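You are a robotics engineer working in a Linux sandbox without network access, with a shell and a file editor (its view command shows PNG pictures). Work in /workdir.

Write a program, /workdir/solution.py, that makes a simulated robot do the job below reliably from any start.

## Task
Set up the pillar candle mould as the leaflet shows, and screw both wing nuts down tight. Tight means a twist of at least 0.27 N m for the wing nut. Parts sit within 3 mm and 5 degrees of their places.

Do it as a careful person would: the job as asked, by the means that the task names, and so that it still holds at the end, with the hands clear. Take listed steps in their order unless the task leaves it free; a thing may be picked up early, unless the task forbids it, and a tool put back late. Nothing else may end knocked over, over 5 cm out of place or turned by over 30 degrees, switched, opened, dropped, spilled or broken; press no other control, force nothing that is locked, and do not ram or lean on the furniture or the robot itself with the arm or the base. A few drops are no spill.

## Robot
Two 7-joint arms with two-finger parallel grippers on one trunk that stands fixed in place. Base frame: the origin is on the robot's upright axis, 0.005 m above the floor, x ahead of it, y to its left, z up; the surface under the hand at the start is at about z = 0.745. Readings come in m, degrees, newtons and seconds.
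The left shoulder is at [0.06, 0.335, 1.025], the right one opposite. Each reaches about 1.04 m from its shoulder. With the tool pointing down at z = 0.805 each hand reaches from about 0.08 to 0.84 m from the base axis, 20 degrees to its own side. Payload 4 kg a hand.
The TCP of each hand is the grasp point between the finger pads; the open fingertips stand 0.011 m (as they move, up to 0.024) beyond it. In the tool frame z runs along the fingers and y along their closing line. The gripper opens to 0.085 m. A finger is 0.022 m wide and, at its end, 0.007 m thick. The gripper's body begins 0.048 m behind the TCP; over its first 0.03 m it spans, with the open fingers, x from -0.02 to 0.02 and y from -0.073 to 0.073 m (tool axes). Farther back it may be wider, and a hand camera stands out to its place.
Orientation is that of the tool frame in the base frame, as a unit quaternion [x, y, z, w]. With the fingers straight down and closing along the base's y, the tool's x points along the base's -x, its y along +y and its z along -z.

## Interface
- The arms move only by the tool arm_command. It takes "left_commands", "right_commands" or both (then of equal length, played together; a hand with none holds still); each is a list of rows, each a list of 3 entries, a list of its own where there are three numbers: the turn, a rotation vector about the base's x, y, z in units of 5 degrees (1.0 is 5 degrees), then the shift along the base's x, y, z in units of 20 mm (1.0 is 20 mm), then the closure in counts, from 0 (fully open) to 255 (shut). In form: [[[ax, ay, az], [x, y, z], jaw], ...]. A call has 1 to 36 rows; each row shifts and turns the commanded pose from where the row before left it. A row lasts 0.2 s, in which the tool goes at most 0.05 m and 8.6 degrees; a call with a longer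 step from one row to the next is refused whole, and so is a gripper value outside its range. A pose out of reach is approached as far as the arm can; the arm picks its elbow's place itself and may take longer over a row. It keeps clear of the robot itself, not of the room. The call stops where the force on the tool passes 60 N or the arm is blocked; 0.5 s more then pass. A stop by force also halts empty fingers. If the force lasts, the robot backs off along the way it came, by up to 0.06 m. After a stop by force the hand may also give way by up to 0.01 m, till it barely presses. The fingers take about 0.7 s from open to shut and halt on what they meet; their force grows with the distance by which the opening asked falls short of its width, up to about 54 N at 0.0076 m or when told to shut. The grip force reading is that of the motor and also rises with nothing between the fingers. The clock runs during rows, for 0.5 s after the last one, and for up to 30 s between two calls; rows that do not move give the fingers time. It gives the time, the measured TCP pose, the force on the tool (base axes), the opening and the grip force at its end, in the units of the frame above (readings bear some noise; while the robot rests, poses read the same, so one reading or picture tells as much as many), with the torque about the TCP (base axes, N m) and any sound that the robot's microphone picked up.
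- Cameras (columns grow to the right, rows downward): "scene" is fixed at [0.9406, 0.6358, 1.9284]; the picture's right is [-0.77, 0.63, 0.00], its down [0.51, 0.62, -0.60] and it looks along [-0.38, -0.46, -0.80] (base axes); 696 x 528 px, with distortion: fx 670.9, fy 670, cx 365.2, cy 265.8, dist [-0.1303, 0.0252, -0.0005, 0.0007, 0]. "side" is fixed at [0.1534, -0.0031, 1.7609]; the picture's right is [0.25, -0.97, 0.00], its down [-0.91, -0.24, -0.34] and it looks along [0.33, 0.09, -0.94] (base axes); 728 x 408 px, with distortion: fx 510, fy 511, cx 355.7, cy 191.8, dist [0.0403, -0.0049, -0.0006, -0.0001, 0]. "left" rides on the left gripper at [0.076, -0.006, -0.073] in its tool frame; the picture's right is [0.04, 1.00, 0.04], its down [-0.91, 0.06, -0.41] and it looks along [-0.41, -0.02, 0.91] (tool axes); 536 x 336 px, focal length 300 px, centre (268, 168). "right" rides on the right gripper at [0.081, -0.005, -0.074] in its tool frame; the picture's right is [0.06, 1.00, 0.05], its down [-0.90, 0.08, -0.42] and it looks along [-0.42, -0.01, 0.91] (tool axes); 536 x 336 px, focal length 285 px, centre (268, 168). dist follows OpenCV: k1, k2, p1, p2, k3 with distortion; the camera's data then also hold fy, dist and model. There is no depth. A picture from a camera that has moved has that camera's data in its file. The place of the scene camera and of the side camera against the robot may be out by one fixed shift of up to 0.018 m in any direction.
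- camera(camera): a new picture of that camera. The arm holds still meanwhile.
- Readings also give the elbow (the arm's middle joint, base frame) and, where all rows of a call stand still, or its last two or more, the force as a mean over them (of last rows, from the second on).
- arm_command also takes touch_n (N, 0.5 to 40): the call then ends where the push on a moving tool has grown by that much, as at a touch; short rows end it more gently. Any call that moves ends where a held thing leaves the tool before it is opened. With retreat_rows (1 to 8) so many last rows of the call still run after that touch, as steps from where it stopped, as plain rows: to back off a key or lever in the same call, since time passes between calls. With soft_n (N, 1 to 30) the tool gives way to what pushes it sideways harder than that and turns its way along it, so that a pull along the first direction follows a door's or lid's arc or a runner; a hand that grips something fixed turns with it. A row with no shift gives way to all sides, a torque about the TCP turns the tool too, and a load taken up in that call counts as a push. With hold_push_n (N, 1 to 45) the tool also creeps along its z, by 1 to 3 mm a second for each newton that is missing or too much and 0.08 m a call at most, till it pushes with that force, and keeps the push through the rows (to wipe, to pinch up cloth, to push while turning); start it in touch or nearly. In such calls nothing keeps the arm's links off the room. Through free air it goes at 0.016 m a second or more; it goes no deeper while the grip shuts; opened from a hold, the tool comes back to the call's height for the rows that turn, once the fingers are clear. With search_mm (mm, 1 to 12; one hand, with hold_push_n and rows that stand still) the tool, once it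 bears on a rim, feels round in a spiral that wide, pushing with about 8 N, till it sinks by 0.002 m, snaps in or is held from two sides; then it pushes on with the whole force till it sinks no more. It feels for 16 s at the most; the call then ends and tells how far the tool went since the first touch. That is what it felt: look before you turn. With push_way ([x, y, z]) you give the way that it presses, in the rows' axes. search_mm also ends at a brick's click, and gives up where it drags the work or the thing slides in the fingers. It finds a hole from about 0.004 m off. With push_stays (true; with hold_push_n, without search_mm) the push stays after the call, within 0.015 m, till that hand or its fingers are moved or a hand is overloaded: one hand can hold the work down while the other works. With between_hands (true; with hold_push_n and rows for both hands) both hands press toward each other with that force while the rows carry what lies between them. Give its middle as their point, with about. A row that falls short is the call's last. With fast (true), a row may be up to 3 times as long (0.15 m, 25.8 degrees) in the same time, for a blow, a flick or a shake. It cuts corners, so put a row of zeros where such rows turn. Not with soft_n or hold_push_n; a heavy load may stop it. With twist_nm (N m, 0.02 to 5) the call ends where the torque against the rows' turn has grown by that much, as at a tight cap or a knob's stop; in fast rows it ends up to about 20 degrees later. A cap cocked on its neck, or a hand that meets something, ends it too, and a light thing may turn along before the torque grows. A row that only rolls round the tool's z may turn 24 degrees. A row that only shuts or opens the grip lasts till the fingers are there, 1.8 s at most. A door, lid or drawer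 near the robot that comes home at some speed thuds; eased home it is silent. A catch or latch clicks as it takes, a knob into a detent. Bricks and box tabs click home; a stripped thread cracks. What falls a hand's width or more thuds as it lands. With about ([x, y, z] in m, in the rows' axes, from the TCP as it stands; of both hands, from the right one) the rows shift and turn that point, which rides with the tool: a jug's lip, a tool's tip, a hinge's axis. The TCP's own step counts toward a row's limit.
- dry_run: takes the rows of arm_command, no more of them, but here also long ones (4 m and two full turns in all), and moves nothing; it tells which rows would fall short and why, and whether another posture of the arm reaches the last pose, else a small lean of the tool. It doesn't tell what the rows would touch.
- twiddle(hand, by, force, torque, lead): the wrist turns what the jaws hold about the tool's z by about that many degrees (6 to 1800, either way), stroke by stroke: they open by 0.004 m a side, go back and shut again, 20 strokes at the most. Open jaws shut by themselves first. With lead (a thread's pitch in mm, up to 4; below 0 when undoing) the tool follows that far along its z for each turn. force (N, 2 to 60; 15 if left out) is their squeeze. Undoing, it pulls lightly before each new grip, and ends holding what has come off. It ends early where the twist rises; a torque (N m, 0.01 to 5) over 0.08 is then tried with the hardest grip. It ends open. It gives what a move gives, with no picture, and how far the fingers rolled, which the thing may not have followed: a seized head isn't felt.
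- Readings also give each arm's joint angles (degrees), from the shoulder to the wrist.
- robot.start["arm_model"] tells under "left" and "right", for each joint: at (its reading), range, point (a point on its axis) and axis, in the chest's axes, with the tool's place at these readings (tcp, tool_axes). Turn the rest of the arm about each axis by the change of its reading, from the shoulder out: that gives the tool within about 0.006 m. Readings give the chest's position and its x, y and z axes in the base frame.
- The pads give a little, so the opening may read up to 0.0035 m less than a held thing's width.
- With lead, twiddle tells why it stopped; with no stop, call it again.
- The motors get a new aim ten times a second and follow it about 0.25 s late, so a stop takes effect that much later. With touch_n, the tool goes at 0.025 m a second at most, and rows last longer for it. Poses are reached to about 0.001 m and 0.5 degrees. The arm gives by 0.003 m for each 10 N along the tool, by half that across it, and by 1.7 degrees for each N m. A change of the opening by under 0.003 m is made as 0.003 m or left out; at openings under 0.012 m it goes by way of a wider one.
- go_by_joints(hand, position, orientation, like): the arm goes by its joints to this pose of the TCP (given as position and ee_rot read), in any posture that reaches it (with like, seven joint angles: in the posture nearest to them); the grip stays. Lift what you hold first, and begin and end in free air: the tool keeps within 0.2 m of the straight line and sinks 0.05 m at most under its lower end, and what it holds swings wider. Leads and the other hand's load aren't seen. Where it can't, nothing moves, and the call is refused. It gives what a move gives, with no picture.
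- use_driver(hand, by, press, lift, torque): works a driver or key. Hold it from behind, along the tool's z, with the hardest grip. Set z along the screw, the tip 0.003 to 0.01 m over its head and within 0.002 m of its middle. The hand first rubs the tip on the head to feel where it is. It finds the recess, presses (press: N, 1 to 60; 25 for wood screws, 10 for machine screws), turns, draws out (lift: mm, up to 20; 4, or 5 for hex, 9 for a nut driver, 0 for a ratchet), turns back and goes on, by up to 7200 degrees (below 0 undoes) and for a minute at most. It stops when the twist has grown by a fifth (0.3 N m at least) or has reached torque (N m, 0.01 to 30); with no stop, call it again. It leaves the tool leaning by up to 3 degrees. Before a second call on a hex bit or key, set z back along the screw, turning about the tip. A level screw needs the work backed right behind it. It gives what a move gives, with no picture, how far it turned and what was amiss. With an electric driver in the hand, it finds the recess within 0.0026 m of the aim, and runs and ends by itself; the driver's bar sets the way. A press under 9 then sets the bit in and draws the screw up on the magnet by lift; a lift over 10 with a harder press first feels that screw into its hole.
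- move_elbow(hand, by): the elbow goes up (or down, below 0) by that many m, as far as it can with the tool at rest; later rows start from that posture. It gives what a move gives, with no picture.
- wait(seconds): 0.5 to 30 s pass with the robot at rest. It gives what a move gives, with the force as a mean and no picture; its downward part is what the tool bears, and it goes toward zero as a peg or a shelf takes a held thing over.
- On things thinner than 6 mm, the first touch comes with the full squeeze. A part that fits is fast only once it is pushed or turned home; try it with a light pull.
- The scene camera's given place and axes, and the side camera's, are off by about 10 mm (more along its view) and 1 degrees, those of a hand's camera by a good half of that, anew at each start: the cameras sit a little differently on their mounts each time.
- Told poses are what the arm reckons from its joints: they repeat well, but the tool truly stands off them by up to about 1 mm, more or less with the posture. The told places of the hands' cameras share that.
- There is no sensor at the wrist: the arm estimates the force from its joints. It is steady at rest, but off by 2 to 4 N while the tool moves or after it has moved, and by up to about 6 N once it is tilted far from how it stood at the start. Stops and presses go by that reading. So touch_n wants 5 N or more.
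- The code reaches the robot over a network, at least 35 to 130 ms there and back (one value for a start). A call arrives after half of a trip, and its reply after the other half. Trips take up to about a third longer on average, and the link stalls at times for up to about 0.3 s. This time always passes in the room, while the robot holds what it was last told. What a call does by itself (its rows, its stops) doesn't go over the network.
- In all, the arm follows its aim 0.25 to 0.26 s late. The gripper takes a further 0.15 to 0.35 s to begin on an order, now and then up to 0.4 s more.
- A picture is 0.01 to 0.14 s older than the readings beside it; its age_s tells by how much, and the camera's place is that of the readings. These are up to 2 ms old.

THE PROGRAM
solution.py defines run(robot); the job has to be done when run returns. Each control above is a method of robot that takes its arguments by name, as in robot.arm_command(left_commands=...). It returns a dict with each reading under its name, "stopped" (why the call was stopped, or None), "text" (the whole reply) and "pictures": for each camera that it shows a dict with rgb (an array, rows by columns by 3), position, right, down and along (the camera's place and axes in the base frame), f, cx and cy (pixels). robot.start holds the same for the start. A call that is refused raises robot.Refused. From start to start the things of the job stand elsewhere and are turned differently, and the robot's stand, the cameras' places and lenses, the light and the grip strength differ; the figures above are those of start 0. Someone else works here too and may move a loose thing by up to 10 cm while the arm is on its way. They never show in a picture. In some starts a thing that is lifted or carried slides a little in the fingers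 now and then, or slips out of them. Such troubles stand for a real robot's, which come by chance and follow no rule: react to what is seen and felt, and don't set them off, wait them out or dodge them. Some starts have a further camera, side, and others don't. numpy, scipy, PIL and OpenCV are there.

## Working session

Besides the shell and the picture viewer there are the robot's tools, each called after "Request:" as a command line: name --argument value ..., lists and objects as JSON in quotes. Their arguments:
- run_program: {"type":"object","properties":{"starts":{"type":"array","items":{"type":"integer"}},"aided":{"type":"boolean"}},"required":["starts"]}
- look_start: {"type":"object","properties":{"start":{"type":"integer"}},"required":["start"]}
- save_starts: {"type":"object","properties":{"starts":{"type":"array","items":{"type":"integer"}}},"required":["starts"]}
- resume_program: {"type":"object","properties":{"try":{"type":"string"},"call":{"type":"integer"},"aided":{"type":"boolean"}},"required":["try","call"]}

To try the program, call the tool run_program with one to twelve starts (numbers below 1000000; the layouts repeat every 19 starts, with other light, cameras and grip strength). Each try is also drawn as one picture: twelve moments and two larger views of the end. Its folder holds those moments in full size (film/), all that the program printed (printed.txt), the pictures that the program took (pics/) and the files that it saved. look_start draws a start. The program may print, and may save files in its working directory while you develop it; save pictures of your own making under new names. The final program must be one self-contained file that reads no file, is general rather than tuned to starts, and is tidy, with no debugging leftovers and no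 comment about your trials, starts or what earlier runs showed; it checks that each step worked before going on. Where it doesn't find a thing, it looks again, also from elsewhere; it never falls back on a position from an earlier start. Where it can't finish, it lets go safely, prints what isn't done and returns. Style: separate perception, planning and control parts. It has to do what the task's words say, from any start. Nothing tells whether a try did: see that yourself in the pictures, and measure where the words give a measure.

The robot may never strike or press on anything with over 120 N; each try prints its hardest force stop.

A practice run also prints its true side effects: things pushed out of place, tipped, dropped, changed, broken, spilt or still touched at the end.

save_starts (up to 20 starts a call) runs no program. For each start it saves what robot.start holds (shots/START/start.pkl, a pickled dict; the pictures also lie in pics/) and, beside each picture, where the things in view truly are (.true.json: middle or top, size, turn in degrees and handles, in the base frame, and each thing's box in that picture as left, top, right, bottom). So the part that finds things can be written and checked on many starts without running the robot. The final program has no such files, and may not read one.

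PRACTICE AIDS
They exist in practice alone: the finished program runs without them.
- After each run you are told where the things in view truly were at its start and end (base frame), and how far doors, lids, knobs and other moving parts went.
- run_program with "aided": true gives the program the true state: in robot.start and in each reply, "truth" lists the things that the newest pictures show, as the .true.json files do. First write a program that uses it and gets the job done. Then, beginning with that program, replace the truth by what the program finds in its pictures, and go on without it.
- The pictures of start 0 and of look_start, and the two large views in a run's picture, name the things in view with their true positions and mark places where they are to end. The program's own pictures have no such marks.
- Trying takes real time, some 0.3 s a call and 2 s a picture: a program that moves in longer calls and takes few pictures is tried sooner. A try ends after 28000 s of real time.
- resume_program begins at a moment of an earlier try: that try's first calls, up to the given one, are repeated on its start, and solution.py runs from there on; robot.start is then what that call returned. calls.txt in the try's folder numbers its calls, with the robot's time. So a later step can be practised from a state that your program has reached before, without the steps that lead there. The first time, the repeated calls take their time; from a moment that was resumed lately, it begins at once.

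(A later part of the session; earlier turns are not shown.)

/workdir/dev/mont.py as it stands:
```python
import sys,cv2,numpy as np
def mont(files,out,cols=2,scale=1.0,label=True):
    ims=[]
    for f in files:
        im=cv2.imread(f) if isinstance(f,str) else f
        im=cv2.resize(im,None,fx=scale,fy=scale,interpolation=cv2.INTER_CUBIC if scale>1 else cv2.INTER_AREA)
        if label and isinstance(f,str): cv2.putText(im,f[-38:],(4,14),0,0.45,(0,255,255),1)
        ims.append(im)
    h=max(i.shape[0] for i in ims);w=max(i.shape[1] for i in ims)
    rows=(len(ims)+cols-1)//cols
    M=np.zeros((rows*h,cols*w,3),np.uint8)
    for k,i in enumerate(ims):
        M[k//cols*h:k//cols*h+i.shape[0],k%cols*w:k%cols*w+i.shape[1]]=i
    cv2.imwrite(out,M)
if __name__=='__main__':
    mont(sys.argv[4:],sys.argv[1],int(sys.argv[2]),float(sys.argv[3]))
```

View /workdir/view/a.png

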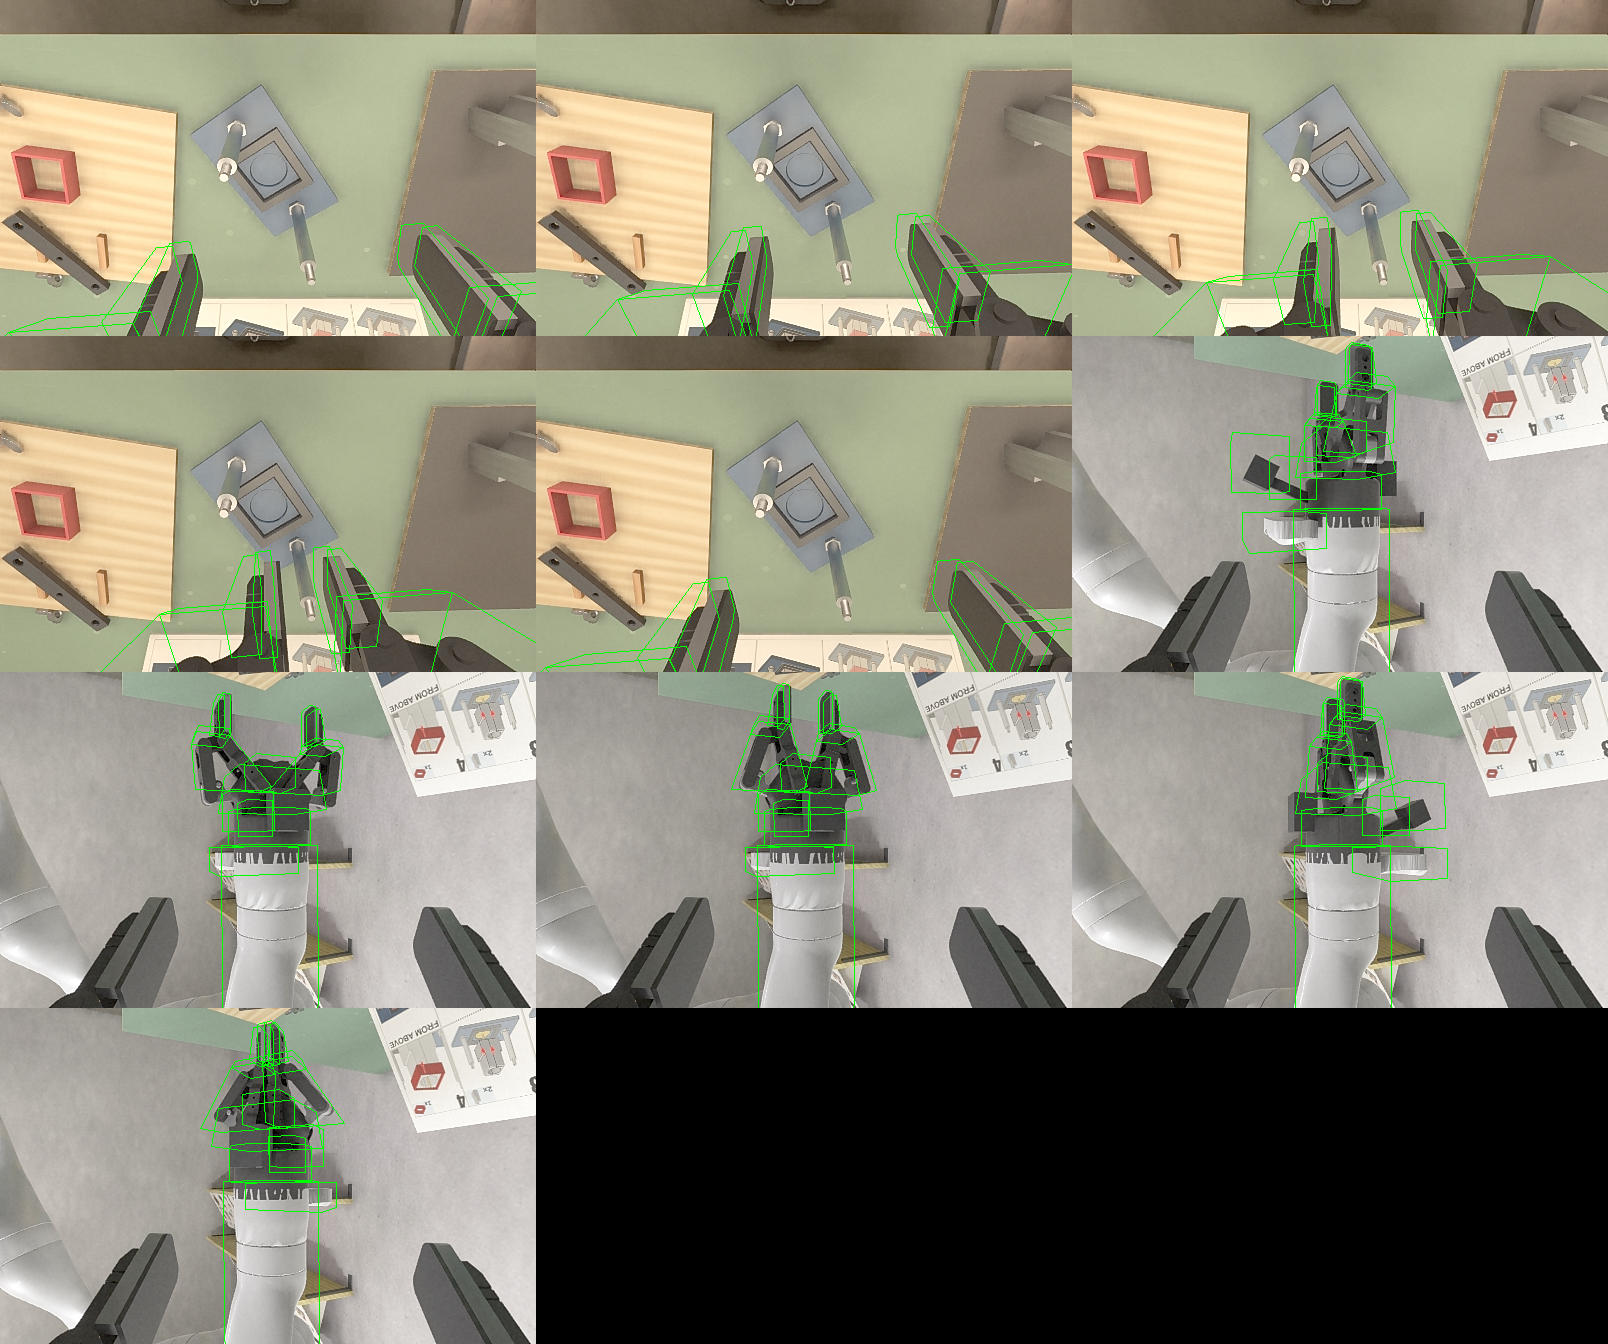

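```bash
cd /workdir && ls dev dev/src && cat dev/src/a_geometry.py dev/src/b_shape.py
```

```text
dev:
dims.json
dims.py
ex1.py
ex2.py
ex3.py
ex4.py
exlib.py
gather.py
lib0.py
load.py
mk.sh
mont.py
ortho.py
src
truth.py

dev/src:
a_geometry.py
b_shape.py
c_parts.py
d1_fit.py
e_kinematics.py
import copy
import itertools
from dataclasses import dataclass, field
from functools import cached_property, lru_cache

import cv2
import numpy as np
from scipy import ndimage
from scipy.spatial import ConvexHull, cKDTree
from scipy.spatial.transform import Rotation

cv2.setNumThreads(1)

MM = 1e-3
X, Y, Z = np.eye(3)


class Trouble(Exception):
    """A step did not work out."""


# ======================================================================
# Geometry: poses are 4 x 4 matrices, lengths metres, angles degrees
# ======================================================================

def unit(v):
    return v / (np.linalg.norm(v, axis=-1, keepdims=True) + 1e-12)


def pose_of(axes=np.eye(3), origin=(0, 0, 0)):
    pose = np.eye(4)
    pose[:3, :3], pose[:3, 3] = axes, origin
    return pose


def shift(by):
    return pose_of(origin=by)


def turn(axis, degrees):
    return pose_of(cv2.Rodrigues(np.asarray(axis, float) * np.radians(degrees))[0])


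def inverse(pose):
    return pose_of(pose[:3, :3].T, -pose[:3, :3].T @ pose[:3, 3])


def apply(pose, points):
    return points @ pose[:3, :3].T + pose[:3, 3]


def nudge(twist):
    """The pose for three shifts and a rotation vector in radians."""
    return pose_of(cv2.Rodrigues(np.asarray(twist[3:], float))[0], twist[:3])


def twist_of(pose):
    return np.r_[pose[:3, 3], Rotation.from_matrix(pose[:3, :3]).as_rotvec()]


def apart(a, b):
    """Distance and angle between two poses."""
    twist = twist_of(inverse(a) @ b)
    return np.linalg.norm(twist[:3]), np.degrees(np.linalg.norm(twist[3:]))


def angle_between(u, v):
    return np.degrees(np.arccos(np.clip(unit(u) @ unit(v), -1, 1)))


def tilt_of(pose):
    return angle_between(pose[:3, 2], Z)


def swing(u, v):
    """The shortest turn that takes direction u to direction v."""
    axis = np.cross(u, v)
    if np.linalg.norm(axis) < 1e-9:
        axis = np.cross(u, Y if abs(unit(u)[1]) < 0.9 else X)
    return turn(unit(axis), angle_between(u, v))


def about(point, rotation):
    return shift(point) @ rotation @ shift(-point)


def heading(degrees):
    return np.array([np.cos(np.radians(degrees)), np.sin(np.radians(degrees)), 0])


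class Shape:
    """A union of convex solids, with the edges that show in a picture. Built in millimetres."""

    def __init__(self, step):
        self.step = step
        self.planes, self.starts, self.corners = np.zeros((0, 4)), [], []
        self.skin, self.bounds = np.zeros((0, 3)), np.zeros((2, 3))
        self.points, self.tangents = np.zeros((0, 3)), np.zeros((0, 3))
        self.rods = np.zeros((0, 5))

    def _along(self, a, b, ends):
        count = max(1, int(np.ceil(np.linalg.norm(b - a) / self.step - 0.01)))
        at = np.linspace(0, 1, count + 1) if ends else (np.arange(count) + 0.5) / count
        return a + at[:, None] * (b - a)

    def solid(self, low, high):
        """The convex solid between two matching rings of corners."""
        planes = ConvexHull(np.r_[low, high]).equations
        planes = planes[np.unique(planes.round(4) + 0.0, axis=0, return_index=True)[1]]
        self.starts.append(len(self.planes))
        self.corners.append(np.r_[low, high] * MM)
        self.planes = np.r_[self.planes, planes * [1, 1, 1, MM]]
        for first, second in ((low, np.roll(low, 1, 0)), (high, np.roll(high, 1, 0)), (low, high)):
            self.skin = np.vstack([self.skin] + [self._along(a, b, True)[1:] * MM for a, b in zip(first, second)])
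        self.bounds = np.array([self.skin.min(axis=0), self.skin.max(axis=0)])
        return self

    def lines(self, starts, ends):
        for a, b in zip(np.asarray(starts, float), np.asarray(ends, float)):
            points = self._along(a, b, False)
            self.points = np.r_[self.points, points * MM]
            self.tangents = np.r_[self.tangents, np.tile(unit(b - a), (len(points), 1))]
        return self

    def loop(self, corners):
        return self.lines(corners, np.roll(corners, 1, 0))

    def prism(self, low, high):
        return self.solid(low, high).loop(low).loop(high).lines(low, high)

    def circle(self, x, radius, z):
        points = ring(radius, 0, max(10, int(2 * np.pi * radius / self.step)))
        self.tangents = np.r_[self.tangents, unit(np.cross(Z, points))]
        self.points = np.r_[self.points, (points + [x, 0, z]) * MM]
        return self

    def rod(self, x, radii, heights):
        """An upright cylinder or cone, whose outline depends on the view."""
        low, high = np.c_[[x, x], [0, 0], heights, radii].astype(float)
        places = self._along(low, high, False) * MM
        slope = (radii[1] - radii[0]) / (heights[1] - heights[0])
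        self.rods = np.r_[self.rods, np.c_[places, np.full(len(places), slope)]]
        return self.solid(*(ring(r, z, 12) + X * x for r, z in zip(radii, heights)))

    def scaled(self, factor):
        other = copy.copy(self)
        other.planes, other.rods = self.planes * [1, 1, 1, factor], self.rods * ([factor] * 4 + [1])
        other.corners = [corners * factor for corners in self.corners]
        other.skin, other.points, other.bounds = self.skin * factor, self.points * factor, self.bounds * factor
        return other

    def moved(self, pose):
        """The shape after a shift and a turn about the upright."""
        other = copy.copy(self)
        other.planes = self.planes @ inverse(pose)
        other.rods = np.c_[apply(pose, self.rods[:, :3]), self.rods[:, 3:]]
        other.corners = [apply(pose, corners) for corners in self.corners]
        other.skin, other.points = apply(pose, self.skin), apply(pose, self.points)
        other.tangents = self.tangents @ pose[:3, :3].T
        other.bounds = np.array([other.skin.min(axis=0), other.skin.max(axis=0)])
        return other

    @property
    def middle(self):
        return self.bounds.mean(axis=0)

    @property
    def radius(self):
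        return np.linalg.norm(self.bounds[1] - self.middle)

    def distance(self, points, cap):
        """The least distance of the points from the shape, at most cap; below 0 inside it."""
        near = points[((points > self.bounds[0] - cap) & (points < self.bounds[1] + cap)).all(axis=1)]
        if not len(near):
            return cap
        heights = near @ self.planes[:, :3].T + self.planes[:, 3]
        return min(cap, np.maximum.reduceat(heights, self.starts, axis=1).min())

    def hides(self, eye, points, grown):
        """Which points the shape, grown by so much, hides from the eye."""
        rays = points - eye
        hidden = np.linalg.norm(np.cross(unit(rays), self.middle - eye), axis=1) < self.radius + abs(grown)
        if hidden.any():
            rates = rays[hidden] @ self.planes[:, :3].T + 1e-12
            meets = (grown - self.planes[:, 3] - self.planes[:, :3] @ eye) / rates
            enters = np.maximum.reduceat(np.where(rates < 0, meets, 0), self.starts, axis=1)
            leaves = np.minimum.reduceat(np.where(rates > 0, meets, 1), self.starts, axis=1)
            hidden[hidden] = (enters < leaves).any(axis=1)
        return hidden

    def edges_from(self, eye):
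        """Points and directions of the edges that show from the eye."""
        points, tangents = [self.points], [self.tangents]
        axis, radius, slope = self.rods[:, :3], self.rods[:, 3:4], self.rods[:, 4:]
        level = (eye - axis) * [1, 1, 0]
        cos = (radius + slope * (eye[2] - axis[:, 2:])) / (np.linalg.norm(level, axis=1, keepdims=True) + 1e-9)
        shown = abs(cos[:, 0]) < 0.95
        for sign in (-1, 1):
            out = unit(level) * cos + sign * np.cross(Z, unit(level)) * np.sqrt(np.clip(1 - cos ** 2, 0, 1))
            points.append((axis + radius * out)[shown])
            tangents.append(unit(Z + slope * out)[shown])
        points, tangents = np.vstack(points), np.vstack(tangents)
        shown = ~self.hides(eye, points, -0.08 * MM)
        return points[shown], tangents[shown]


def ring(radius, z, count, start=0.0):
    return np.array([heading(start + 360 * i / count) * radius + Z * z for i in range(count)])


def oblong(xs, ys, z):
    """The corners of a level rectangle; a single number stands for a span about 0."""
    (x0, x1), (y0, y1) = ((-v / 2, v / 2) if np.isscalar(v) else v for v in (xs, ys))
    return np.array([[x0, y0, z], [x1, y0, z], [x1, y1, z], [x0, y1, z]], float)


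def block(xs, ys, zs):
    return oblong(xs, ys, zs[0]), oblong(xs, ys, zs[1])
```

```bash
cd /workdir && cat dev/src/c_parts.py dev/src/d1_fit.py
```

```text
# ======================================================================
# Models: the kit, the gripper and the furniture, in millimetres
# ======================================================================

POST_X, STUD_TOP, BAR_TOP, PITCH = 62.0, 131.0, 122.0, 1.25


def base_shape():
    shape = Shape(3).prism(*block(170, 96, (0, 12))).circle(0, 22.2, 12)
    shape.loop(oblong(80.6, 74.6, 20)).loop(oblong(80.6, 74.6, 12))
    shape.loop(oblong(60.6, 54.6, 20)).loop(oblong(57, 51, 12))
    for side in (-1, 1):
        x = side * POST_X
        shape.solid(*block((side * 28.3, side * 40.3), 74.6, (12, 20)))
        shape.solid(*block(80.6, (side * 25.3, side * 37.3), (12, 20)))
        shape.solid(ring(10, 12, 8) + X * x, ring(10, 17, 8) + X * x)
        shape.rod(x, (7.5, 7.5), (17, 112)).circle(x, 7.5, 112)
        shape.rod(x, (3.95, 3.95), (112, STUD_TOP - 1)).circle(x, 3, STUD_TOP)
    return shape


def pin_shape():
    shape = Shape(2).rod(0, (21.1, 21.1), (0, 3)).circle(0, 21.1, 3)
    return shape.rod(0, (2, 2), (3, 113.5)).rod(0, (2, 0.7), (113.5, 118))


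def half_shape():
    def rim(x, y, z):
        return np.array([[0, -y, z], [x, -y, z], [x, y, z], [0, y, z]], float)

    shape = Shape(3).solid(*block((18, 22), 50, (0, 96.4))).solid(*block((18, 28), 50, (0, 44.8)))
    arc = np.array([heading(angle) * 18 for angle in np.linspace(-90, 90, 11)])
    for a, b in zip(arc, arc[1:]):
        wall = np.array([a, [20.7, a[1], 0], [20.7, b[1], 0], b])
        shape.solid(wall, wall + Z * 99.8)
    for line in (rim(20.7, 23.7, 99.8), rim(22, 25, 96.4), rim(28, 25, 0), arc, arc + Z * 99.8):
        shape.lines(line[:-1], line[1:])
    for side in (-1, 1):
        y, lip = side * 25, side * 18
        shape.solid(*block((0, 22), (lip, y), (0, 96.4))).solid(*block((0, 20.7), (lip, side * 23.7), (96, 99.8)))
        shape.lines([[0, y, 0], [0, lip, 0], [22, y, 44.8], [28, y, 0]],
                    [[0, y, 96.4], [0, lip, 99.8], [22, y, 96.4], [28, y, 44.8]])
    return shape.loop(oblong((22, 28), 50, 44.8))


def band_shape():
    shape = Shape(3).lines(*block(51.2, 57.2, (0, 22)))
    for side, z in ((-1, 0), (1, 22)):
        shape.solid(*block((side * 22.6, side * 25.6), 57.2, (0, 22)))
        shape.solid(*block(51.2, (side * 25.6, side * 28.6), (0, 22)))
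        shape.loop(oblong(51.2, 57.2, z)).loop(oblong(45.2, 51.2, z))
    return shape


def bar_shape():
    shape = Shape(3).prism(*block(152, 20, (0, 10))).circle(0, 3.9, 10)
    return shape.circle(POST_X, 5.7, 10).circle(-POST_X, 5.7, 10)


def nut_shape():
    shape = Shape(1.4).rod(0, (8.5, 7), (0, 11))
    shape.circle(0, 8.5, 0).circle(0, 5, 0).circle(0, 7, 11).circle(0, 4.2, 11)
    wing = np.array([[6.7, 0, 12], [11.1, 0, 20], [16, 0, 21.9], [19.5, 0, 19.1], [19.5, 0, 13.2],
                     [13, 0, 4], [7.9, 0, 2.5]])
    for side in (-1, 1):
        shape.prism(wing * [side, 1, 1] - Y * 1.7, wing * [side, 1, 1] + Y * 1.7)
    return shape


def fingertip(width):
    """How far the fingertips stand beyond the TCP at this opening, both in metres."""
    return np.sqrt(0.05715 ** 2 - (width / 2 - 0.005) ** 2) - 0.0321


def pad_outline(width_mm, y):
    tip = fingertip(width_mm * MM) / MM
    return np.array([[-11, y, tip - 37.5], [-11, y, tip - 3.2], [-8.3, y, tip],
                     [8.3, y, tip], [11, y, tip - 3.2], [11, y, tip - 37.5]])


@lru_cache(maxsize=None)
def fingers_shape(width_mm):
    """Both fingers with their linkage; only the pads have edges to be seen."""
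    shape, inner, tip = Shape(3), width_mm / 2, fingertip(width_mm * MM) / MM
    for side in (-1, 1):
        face, back = (pad_outline(width_mm, side * (inner + depth)) for depth in (0.2, 6.9))
        shape.solid(face, back).lines(face[:-1], face[1:]).lines(back[3:5], back[4:]).lines(face[3::2], back[3::2])
        levels = [oblong(x, (side * y0, side * y1), z) for x, y0, y1, z in (
            (20, inner + 6, inner + 12, tip - 4), (22, inner + 6, inner + 17, tip - 36),
            (28, inner + 2, inner + 31, tip - 36), (40, inner + 2, inner + 33, tip - 44), (40, 5, 72, -78))]
        for low, high in ((0, 1), (2, 3), (3, 4)):
            shape.solid(levels[low], levels[high])
    return shape


def fingers(width):
    return fingers_shape(round(width / MM * 4) / 4)


def palm_shape():
    """The gripper's body and the wrist, with the cameras on them."""
    shape = Shape(8).solid(*block(40, 40, (-78, -48))).solid(oblong(64, 80, -62), oblong(76, 90, -100))
    shape.solid(ring(42, -100, 10), ring(42, -135, 10)).solid(ring(49, -135, 10), ring(49, -300, 10))
    shape.solid(*block((58, 106), 54, (-118, -70))).solid(*block((30, 70), 30, (-125, -85)))
    return shape.solid(*block((30, 94), 92, (-168, -138)))


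def leaflet_shape():
    """A sheet that leans back on its stand; the origin is the middle of its lower edge, x points behind it."""
    side = np.array([[0, 0, 0], [135, 0, 265], [193, 0, 0]], float)
    left, right = side + Y * 210, side - Y * 210
    return Shape(8).solid(left, right).loop(np.array([left[0], left[1], right[1], right[0]]))


PALM = palm_shape()


# ======================================================================
# Perception: shapes are fitted to the edges in the hand cameras' pictures
# ======================================================================

class Belief:
    """A pose that pictures may correct, with the doubt about it in its own axes (mm, degrees)."""

    def __init__(self, pose, place=50.0, angle=50.0):
        self.pose, self.prior = pose.copy(), pose.copy()
        self.doubt = np.r_[np.broadcast_to(place, 3) * MM, np.radians(np.broadcast_to(angle, 3))]


@dataclass(eq=False)
class Body:
    """A thing at rest in the base frame, or in the frame of the hand that holds it."""
    kind: str
    shape: Shape
    belief: Belief
    holder: str = None

    @property
    def pose(self):
        return self.belief.pose

    @property
    def middle(self):
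        return apply(self.pose, self.shape.middle)

    def at(self, pose, holder=None):
        return Body(self.kind, self.shape, Belief(pose), holder)


class View:
    """A picture of a hand's camera, with where both hands stood."""

    def __init__(self, picture, side, mount, stances, widths):
        self.rgb, self.side, self.mount, self.stances = picture["rgb"], side, mount, dict(stances)
        self.focal, self.centre = picture["f"], np.array([picture["cx"], picture["cy"]]) - 0.5
        self.grippers = [Body("hand", gripper_shape(round(width / MM * 2) / 2), Belief(np.eye(4)), hand)
                         for hand, width in widths.items()]
        self.width = widths[side]

    @property
    def pose(self):
        return self.stances[self.side].pose @ self.mount.pose

    def pose_of(self, body):
        return self.stances[body.holder].pose @ body.pose if body.holder else body.pose

    def project(self, points):
        local = apply(inverse(self.pose), points)
        depth = np.maximum(local[..., 2], 1e-3)
        return local[..., :2] / depth[..., None] * self.focal + self.centre, depth

    def frames(self, pixels, margin=3):
        return ((pixels > margin) & (pixels < np.array(self.rgb.shape[1::-1]) - 1 - margin)).all(axis=-1)

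    def shows(self, points, others=(), grippers=True):
        """Which points are in the picture and not behind the other bodies."""
        shown = self.frames(self.project(points)[0])
        for other in list(others) + (self.grippers if grippers else []):
            local = inverse(self.pose_of(other))
            shown[shown] = ~other.shape.hides(apply(local, self.pose[:3, 3]), apply(local, points[shown]),
                                              (0.7 if other.kind == "hand" else 0.3) * MM)
        return shown

    def outline(self, body, others=()):
        """The body's edge points that show: places, pixels and the edges' normals in the picture."""
        pose = self.pose_of(body)
        points, tangents = body.shape.edges_from(apply(inverse(pose), self.pose[:3, 3]))
        points, tangents = apply(pose, points), tangents @ pose[:3, :3].T
        pixels, depth = self.project(points)
        along = self.project(points + tangents * 1e-4)[0] - pixels
        shown = np.linalg.norm(along, axis=1) * depth / self.focal > 0.3e-4
        shown &= self.shows(points, [o for o in others if o is not body], body.kind != "pads")
        return points[shown], pixels[shown], unit(along[shown]) @ np.array([[0, 1], [-1, 0]])

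    def find_edges(self, pixels, normals, reach):
        """For each pixel the way along its normal to the likeliest edge, and that edge's clarity (0 to 1)."""
        if not len(pixels):
            return np.zeros(0), np.zeros(0)
        steps = np.arange(-reach - 1.5, reach + 1.6, 0.5)
        places = pixels[:, None] + steps[:, None] * normals[:, None]
        sideways = (normals @ np.array([[0, 1.5], [-1.5, 0]]))[:, None]
        profile = sum(sample(smoothed(self), places + k * sideways) for k in (-1, 0, 1)) / 3
        slope = np.linalg.norm(profile[:, 4:] - profile[:, :-4], axis=2)
        before, here, after = slope[:, :-2], slope[:, 1:-1], slope[:, 2:]
        offsets = steps[3:-3] + 0.25 * (after - before) / np.maximum(2 * here - before - after, 1e-6)
        floor = 4 + 0.06 * profile.mean(axis=(1, 2))[:, None]
        clarity = np.where((here >= before) & (here > after), np.clip(1 - floor / (here + 1e-6), 0, 1), 0)
        merit = clarity * here ** 0.3 * np.exp(-1.5 * (steps[3:-3] / reach) ** 2)
        best = np.arange(len(pixels)), merit.argmax(axis=1)
        return np.where(clarity[best] > 0, offsets[best], 0), clarity[best]


@lru_cache(maxsize=12)
def smoothed(view):
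    return cv2.GaussianBlur(view.rgb.astype(np.float32), (0, 0), 0.6)


def sample(image, pixels):
    return cv2.remap(image, pixels.astype(np.float32), None, cv2.INTER_LINEAR, borderMode=cv2.BORDER_REPLICATE)


def fit(sightings, free, others=(), reaches=(8, 5, 3, 2, 2), sized=None):
    """Moves the free beliefs until the bodies' edges lie on those in the pictures.

    sightings are pairs of a view and a body. The body given as sized may also grow or
    shrink; the factor by which it did is returned.
    """
    column = {id(belief): 6 * i for i, belief in enumerate(free)}
    count, growth = 6 * len(free) + 1, 1.0
    for reach in reaches:
        rows, misses, weights = [], [], []
        for view, body in sightings:
            points, pixels, normals = view.outline(body, others)
            miss, clarity = view.find_edges(pixels, normals, reach)
            depth = view.project(points)[1]
            pull = np.c_[normals * view.focal, -((pixels - view.centre) * normals).sum(axis=1)]
            pull = pull / depth[:, None] @ view.pose[:3, :3].T
            links = [(view.stances[view.side], view.stances[view.side].pose, -1), (view.mount, view.pose, -1),
                     (body.belief, view.pose_of(body), 1)]
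            if body.holder:
                links.append((view.stances[body.holder], view.stances[body.holder].pose, 1))
            row = np.zeros((len(points), count))
            for belief, pose, sign in links:
                if id(belief) in column:
                    at = column[id(belief)]
                    row[:, at:at + 3] += sign * pull @ pose[:3, :3]
                    row[:, at + 3:at + 6] += sign * np.cross(points - pose[:3, 3], pull) @ pose[:3, :3]
            if body is sized:
                row[:, -1] = ((points - body.pose[:3, 3]) * pull).sum(axis=1)
            rows.append(row)
            misses.append(miss)
            weights.append(clarity * min(1.0, 120 / (len(points) + 1)))
        rows, misses, weights = np.vstack(rows), np.concatenate(misses), np.concatenate(weights)
        stiffness = np.concatenate([belief.doubt for belief in free] + [[0.05]]) ** -2
        drift = np.concatenate([twist_of(inverse(belief.prior) @ belief.pose) for belief in free] + [[0]])
        change = np.zeros(count)
        for spread in np.geomspace(reach, max(0.5, reach / 5), 5):
            trust = weights / (1 + ((misses - rows @ change) / spread) ** 2) ** 1.5
            change = np.linalg.solve((rows.T * trust) @ rows + np.diag(stiffness),
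                                     (rows.T * trust) @ misses - stiffness * drift)
        for i, belief in enumerate(free):
            belief.pose = belief.pose @ nudge(change[6 * i:6 * i + 6])
        if sized:
            sized.shape = sized.shape.scaled(1 + change[-1])
            growth *= 1 + change[-1]
    return growth


def agreement(views, body, others=()):
    """The share of the body's visible edges that the pictures bear out."""
    found = total = 0.0
    for view in views:
        _, pixels, normals = view.outline(body, others)
        miss, clarity = view.find_edges(pixels, normals, 3)
        found += (np.minimum(1, 2 * clarity) * np.exp(-0.5 * miss ** 2)).sum()
        total += len(miss)
    return found / (total + 10)
```

```bash
cd /workdir && cat dev/src/e_kinematics.py dev/load.py dev/exlib.py dev/mk.sh
```

```text
class Kinematics:
    """Closed-form kinematics of one arm, with the elbow up and the wrist unflipped."""

    TWISTS = np.arange(-125.0, 50.0, 10.0)

    def __init__(self, model, chest):
        points = np.array(model["point"] + [model["tcp"]])
        axes = unit(np.array(model["axis"]))
        tool = np.array(model["tool_axes"]).T
        for i, at in enumerate(model["at"]):
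            back = turn(axes[i], -at)[:3, :3]
            points[i + 1:] = (points[i + 1:] - points[i]) @ back.T + points[i]
            axes[i + 1:] = axes[i + 1:] @ back.T
            tool = back @ tool
        self.signs = np.sign(axes.sum(axis=1))
        self.tool = np.round(tool)
        self.shoulder = np.r_[points[0, :2], points[1, 2]] + chest
        self.outward = np.sign(self.shoulder[1])
        self.offsets = points[2, 1] - points[0, 1], points[5, 1] - points[2, 1]
        self.upper, self.fore, self.hand = np.diff(points[[1, 3, 5, 7], 2])
        self.limits = np.array(model["range"]) + [3, -3]
        self.limits[3, 0], self.limits[5, 0] = 14, 12

    def forward(self, joints):
        """The tool's pose and the elbow's place."""
        a = np.asarray(joints) * self.signs
        elbow = (shift(self.shoulder) @ turn(Z, a[0]) @ turn(Y, a[1]) @ shift(Y * self.offsets[0])
                 @ turn(Z, a[2]) @ shift(Y * self.offsets[1] + Z * self.upper))
        tool = (elbow @ turn(Y, a[3]) @ shift(Z * self.fore) @ turn(Z, a[4]) @ turn(Y, a[5])
                @ turn(Z, a[6]) @ pose_of(self.tool, Z * self.hand))
        return tool, elbow[:3, 3]

    def postures(self, tools):
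        """Joints, discomfort (infinite out of reach) and elbow for each pose and upper-arm twist."""
        tools = np.asarray(tools)
        a, b = self.offsets
        wrist = (tools[:, :3, 3] - tools[:, :3, 2] * self.hand - self.shoulder)[:, None]
        t3 = np.broadcast_to(np.radians(self.TWISTS) * self.signs[2], (len(tools), len(self.TWISTS)))
        s3, c3 = np.sin(t3), np.cos(t3)
        rest = (wrist ** 2).sum(-1) - a * a - b * b - self.upper ** 2 - self.fore ** 2 - 2 * a * b * c3
        cos_part, sin_part = 2 * self.upper * self.fore, 2 * a * self.fore * s3
        with np.errstate(invalid="ignore"):
            t4 = np.arctan2(sin_part, cos_part) + np.arccos(rest / np.hypot(cos_part, sin_part))
            out = self.fore * np.sin(t4)
            vx, vy, vz = out * c3 - b * s3, a + out * s3 + b * c3, self.upper + self.fore * np.cos(t4)
            t2 = np.arccos(wrist[..., 2] / np.hypot(vx, vz)) - np.arctan2(vx, vz)
            t1 = np.arctan2(wrist[..., 1], wrist[..., 0]) - np.arctan2(vy, vx * np.cos(t2) + vz * np.sin(t2))
            upper = self._turns(2, t1) @ self._turns(1, t2) @ self._turns(2, t3)
            m = np.swapaxes(upper @ self._turns(1, t4), -1, -2) @ (tools[:, None, :3, :3] @ self.tool.T)
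            t5, t7 = np.arctan2(m[..., 1, 2], m[..., 0, 2]), np.arctan2(m[..., 2, 1], -m[..., 2, 0])
            t6 = np.arccos(np.clip(m[..., 2, 2], -1, 1))
            joints = np.degrees(np.stack([t1, t2, t3, t4, t5, t6, t7], -1)) * self.signs
            margins = np.minimum(joints - self.limits[:, 0], self.limits[:, 1] - joints)
            elbow = upper[..., 2] * self.upper
            side = unit(np.cross(Z, wrist))
            swivel = np.degrees(np.arctan2((elbow * side).sum(-1),
                                           (elbow * np.cross(unit(wrist), side)).sum(-1)))
            discomfort = (((swivel * self.outward - 20) / 45) ** 2
                          + 2 * (np.clip(1 - margins / 20, 0, 1) ** 2).sum(-1))
            discomfort = np.where(margins.min(-1) > 0, discomfort, np.inf)
        return joints, discomfort, elbow + self.shoulder

    @staticmethod
    def _turns(axis, angles):
        i, j = (axis + 1) % 3, (axis + 2) % 3
        m = np.zeros(angles.shape + (3, 3))
        m[..., axis, axis] = 1
        m[..., i, i] = m[..., j, j] = np.cos(angles)
        m[..., j, i] = np.sin(angles)
        m[..., i, j] = -m[..., j, i]
        return m

    def solve(self, tools):
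        """The easiest posture for each pose: joints, discomfort and elbow."""
        joints, discomfort, elbow = self.postures(tools)
        best = np.arange(len(joints)), discomfort.argmin(axis=1)
        return joints[best], discomfort[best], elbow[best]


import sys,pickle,json,os,glob,time
sys.path.insert(0,'/workdir/dev')
for f in sorted(glob.glob('/workdir/dev/src/*.py')): exec(compile(open(f).read(),f,'exec'))
from mont import mont
np.set_printoptions(precision=2,suppress=True,linewidth=200)
def draw(v,bodies,k=3,pad=20,size=None,others=(),full=False):
    px=[v.outline(b,others)[1] for b in bodies]; P=np.vstack(px+[np.zeros((0,2))])
    if full: lo,hi=np.array([0,0]),np.array([536,336])
    elif not len(P): return np.zeros((10,10,3),'u1')
    else: lo=np.maximum(P.min(0)-pad,0).astype(int); hi=np.minimum(P.max(0)+pad,[535,335]).astype(int)
    if size: k=size/(hi-lo).max()
    im=cv2.resize(np.ascontiguousarray(v.rgb[lo[1]:hi[1],lo[0]:hi[0],::-1]),None,fx=k,fy=k,interpolation=cv2.INTER_CUBIC)
    for p in (P-lo+0.5)*k-0.5: cv2.circle(im,(int(p[0]*16),int(p[1]*16)),10,(0,255,0),-1,cv2.LINE_AA,4)
    return im
NAME={'base':'mould base','half':'mould half','pin':'wick pin','band':'clamp band','bar':'top bar','nut':'wing nut','leaflet':'mould leaflet'}
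import pickle,time
np.set_printoptions(precision=2,suppress=True,linewidth=200)
DOWN=turn(Y,180)
def tipof(w): return (11+np.sqrt(57.15**2-(w/2-5)**2)-43.1)*MM
def jawof(w): return float(np.clip((85.2-w)/0.336,0,255))
class A:
    def __init__(s,robot,side):
        s.robot,s.side=robot,side; s.read(robot.start); s.jaw=jawof(s.w/MM) if robot.start[side+'_grip_force']<5 else 255; s.C=s.T.copy()
        c=robot.camera(camera=side)['pictures'][side]
        s.mount=inverse(s.T)@pose_of(Rotation.from_matrix(np.c_[c['right'],c['down'],c['along']]).as_matrix(),c['position'])
        m=robot.start.get('arm_model') or MODEL
        s.k=Kinematics(m[side],np.array(robot.start['chest position']))
    def read(s,r):
        s.last=r; s.T=pose_of(Rotation.from_quat(r[s.side+'_ee_rot']).as_matrix(),r[s.side+'_position'])
        s.f=np.array(r[s.side+'_ft_force']); s.t=np.array(r[s.side+'_ft_torque']); s.w=r[s.side+'_width']; s.q=np.array(r[s.side+'_joint angles'])
    def say(s,tag,full=False):
        print(f"{s.last['clock']:6.1f} {s.side} {tag}: p",s.T[:3,3]/MM,'err',s.err(s.C),'f',s.f,'t',s.t,'w',s.w,'g',s.last[s.side+'_grip_force'],s.last['stopped'])
        if full: print('     TEXT',[l for l in s.last['text'].split('\n') if not l.startswith(('left_','right_','chest','clock','truth'))], [k for k in s.last if not k.startswith(('left_','right_','chest'))])
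    def send(s,rows,**k):
        r=s.robot.arm_command(**{s.side+'_commands':rows},**k); s.read(r); return r
    def go(s,T,step=0.04,ang=8,**k):
        d=T[:3,3]-s.C[:3,3]; w=Rotation.from_matrix(T[:3,:3]@s.C[:3,:3].T).as_rotvec(degrees=True)
        n=max(1,int(np.ceil(max(np.linalg.norm(d)/step,np.linalg.norm(w)/ang))))
        rows=[[list(w/n/5),list(d/n/0.02),s.jaw]]*n; s.C=T.copy()
        for i in range(0,n,36):
            r=s.send(rows[i:i+36],**k)
            if r['stopped']: s.say('STOP',1); s.C=s.T.copy(); break
        return r
    def by(s,v,**k): return s.go(shift(v)@s.C,**k)
    def still(s,n=3,**k):
        r=s.send([[[0,0,0],[0,0,0],s.jaw]]*n,**k); return r
    def err(s,T):
        return np.r_[(s.T[:3,3]-T[:3,3])*1000,Rotation.from_matrix(s.T[:3,:3]@T[:3,:3].T).as_rotvec(degrees=True)]
    def cost(s,Ts):
        q,c,e=s.k.postures(Ts); c=c+abs(q-s.q).max(-1)/200+np.where(e[...,1]>0.45,np.inf,0); c[np.isnan(c)]=np.inf
        return q,c
    def jump(s,T):
        q,c=s.cost([T])
        if not np.isfinite(c.min()): print('NO REACH'); return False
        q=q[:,c.argmin()]
        try: r=s.robot.go_by_joints(hand=s.side,position=list(T[:3,3]),orientation=list(Rotation.from_matrix(T[:3,:3]).as_quat()),like=list(q[0]))
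        except s.robot.Refused as e: print('REFUSED',e); return False
        s.read(r); s.C=T.copy()
        if r['stopped']: s.say('JUMPSTOP',1); s.C=s.T.copy()
        return True
    def grip(s,w):
        s.jaw=jawof(w); s.still(1); s.say(f'grip {w:.1f}')
    def eye(s,target,az,el,dist):
        a=heading(az)*np.cos(np.radians(el))-Z*np.sin(np.radians(el)); r=heading(az+90)
        return pose_of(np.c_[r,np.cross(a,r),a],target-a*dist)@turn(X,-5)@inverse(s.mount)
    def shoot(s,tag=''):
        r=s.robot.camera(camera=s.side)
        LOG.append(dict(tag=tag,side=s.side,pic=r['pictures'][s.side],reply={k:v for k,v in s.last.items() if k!='pictures'},cam={k:v for k,v in r.items() if k!='pictures'}))
        pickle.dump(dict(log=LOG,start=s.robot.start),open('log.pkl','wb'))
        return r.get('truth',[])
    def tell(s,name,tag=''):
        T=[t for t in s.shoot(tag) if t['name']==name]
        for t in T: print('   TRUE',tag,name,t['centre'],t['yaw'],t['tilt'],t['foot_top_z'],{k:v for k,v in t.items() if k not in('name','centre','yaw','tilt','foot_top_z','size','box')})
        return T
    def up(s,z=1.03): s.go(shift(Z*max(0,z-s.C[2,3]))@s.C)
    def over(s,T,z=1.03):
        s.up(z); return s.jump(shift(Z*(z-T[2,3]))@T)
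    def park(a): a.up(); a.jump(shift([0.32,0.3,1.1] if a.side=='left' else [0.32,-0.45,1.1])@turn(Z,25 if a.side=='left' else -10)@DOWN)
    def best(s,pairs):
        c=[s.cost([p[0]])[1].min()+s.cost([p[1]])[1].min() for p in pairs]; return pairs[int(np.argmin(c))]
LOG=[]
#!/bin/bash
cd /workdir; cat dev/src/a_geometry.py dev/src/e_kinematics.py dev/exlib.py dev/$1.py > solution.py
```

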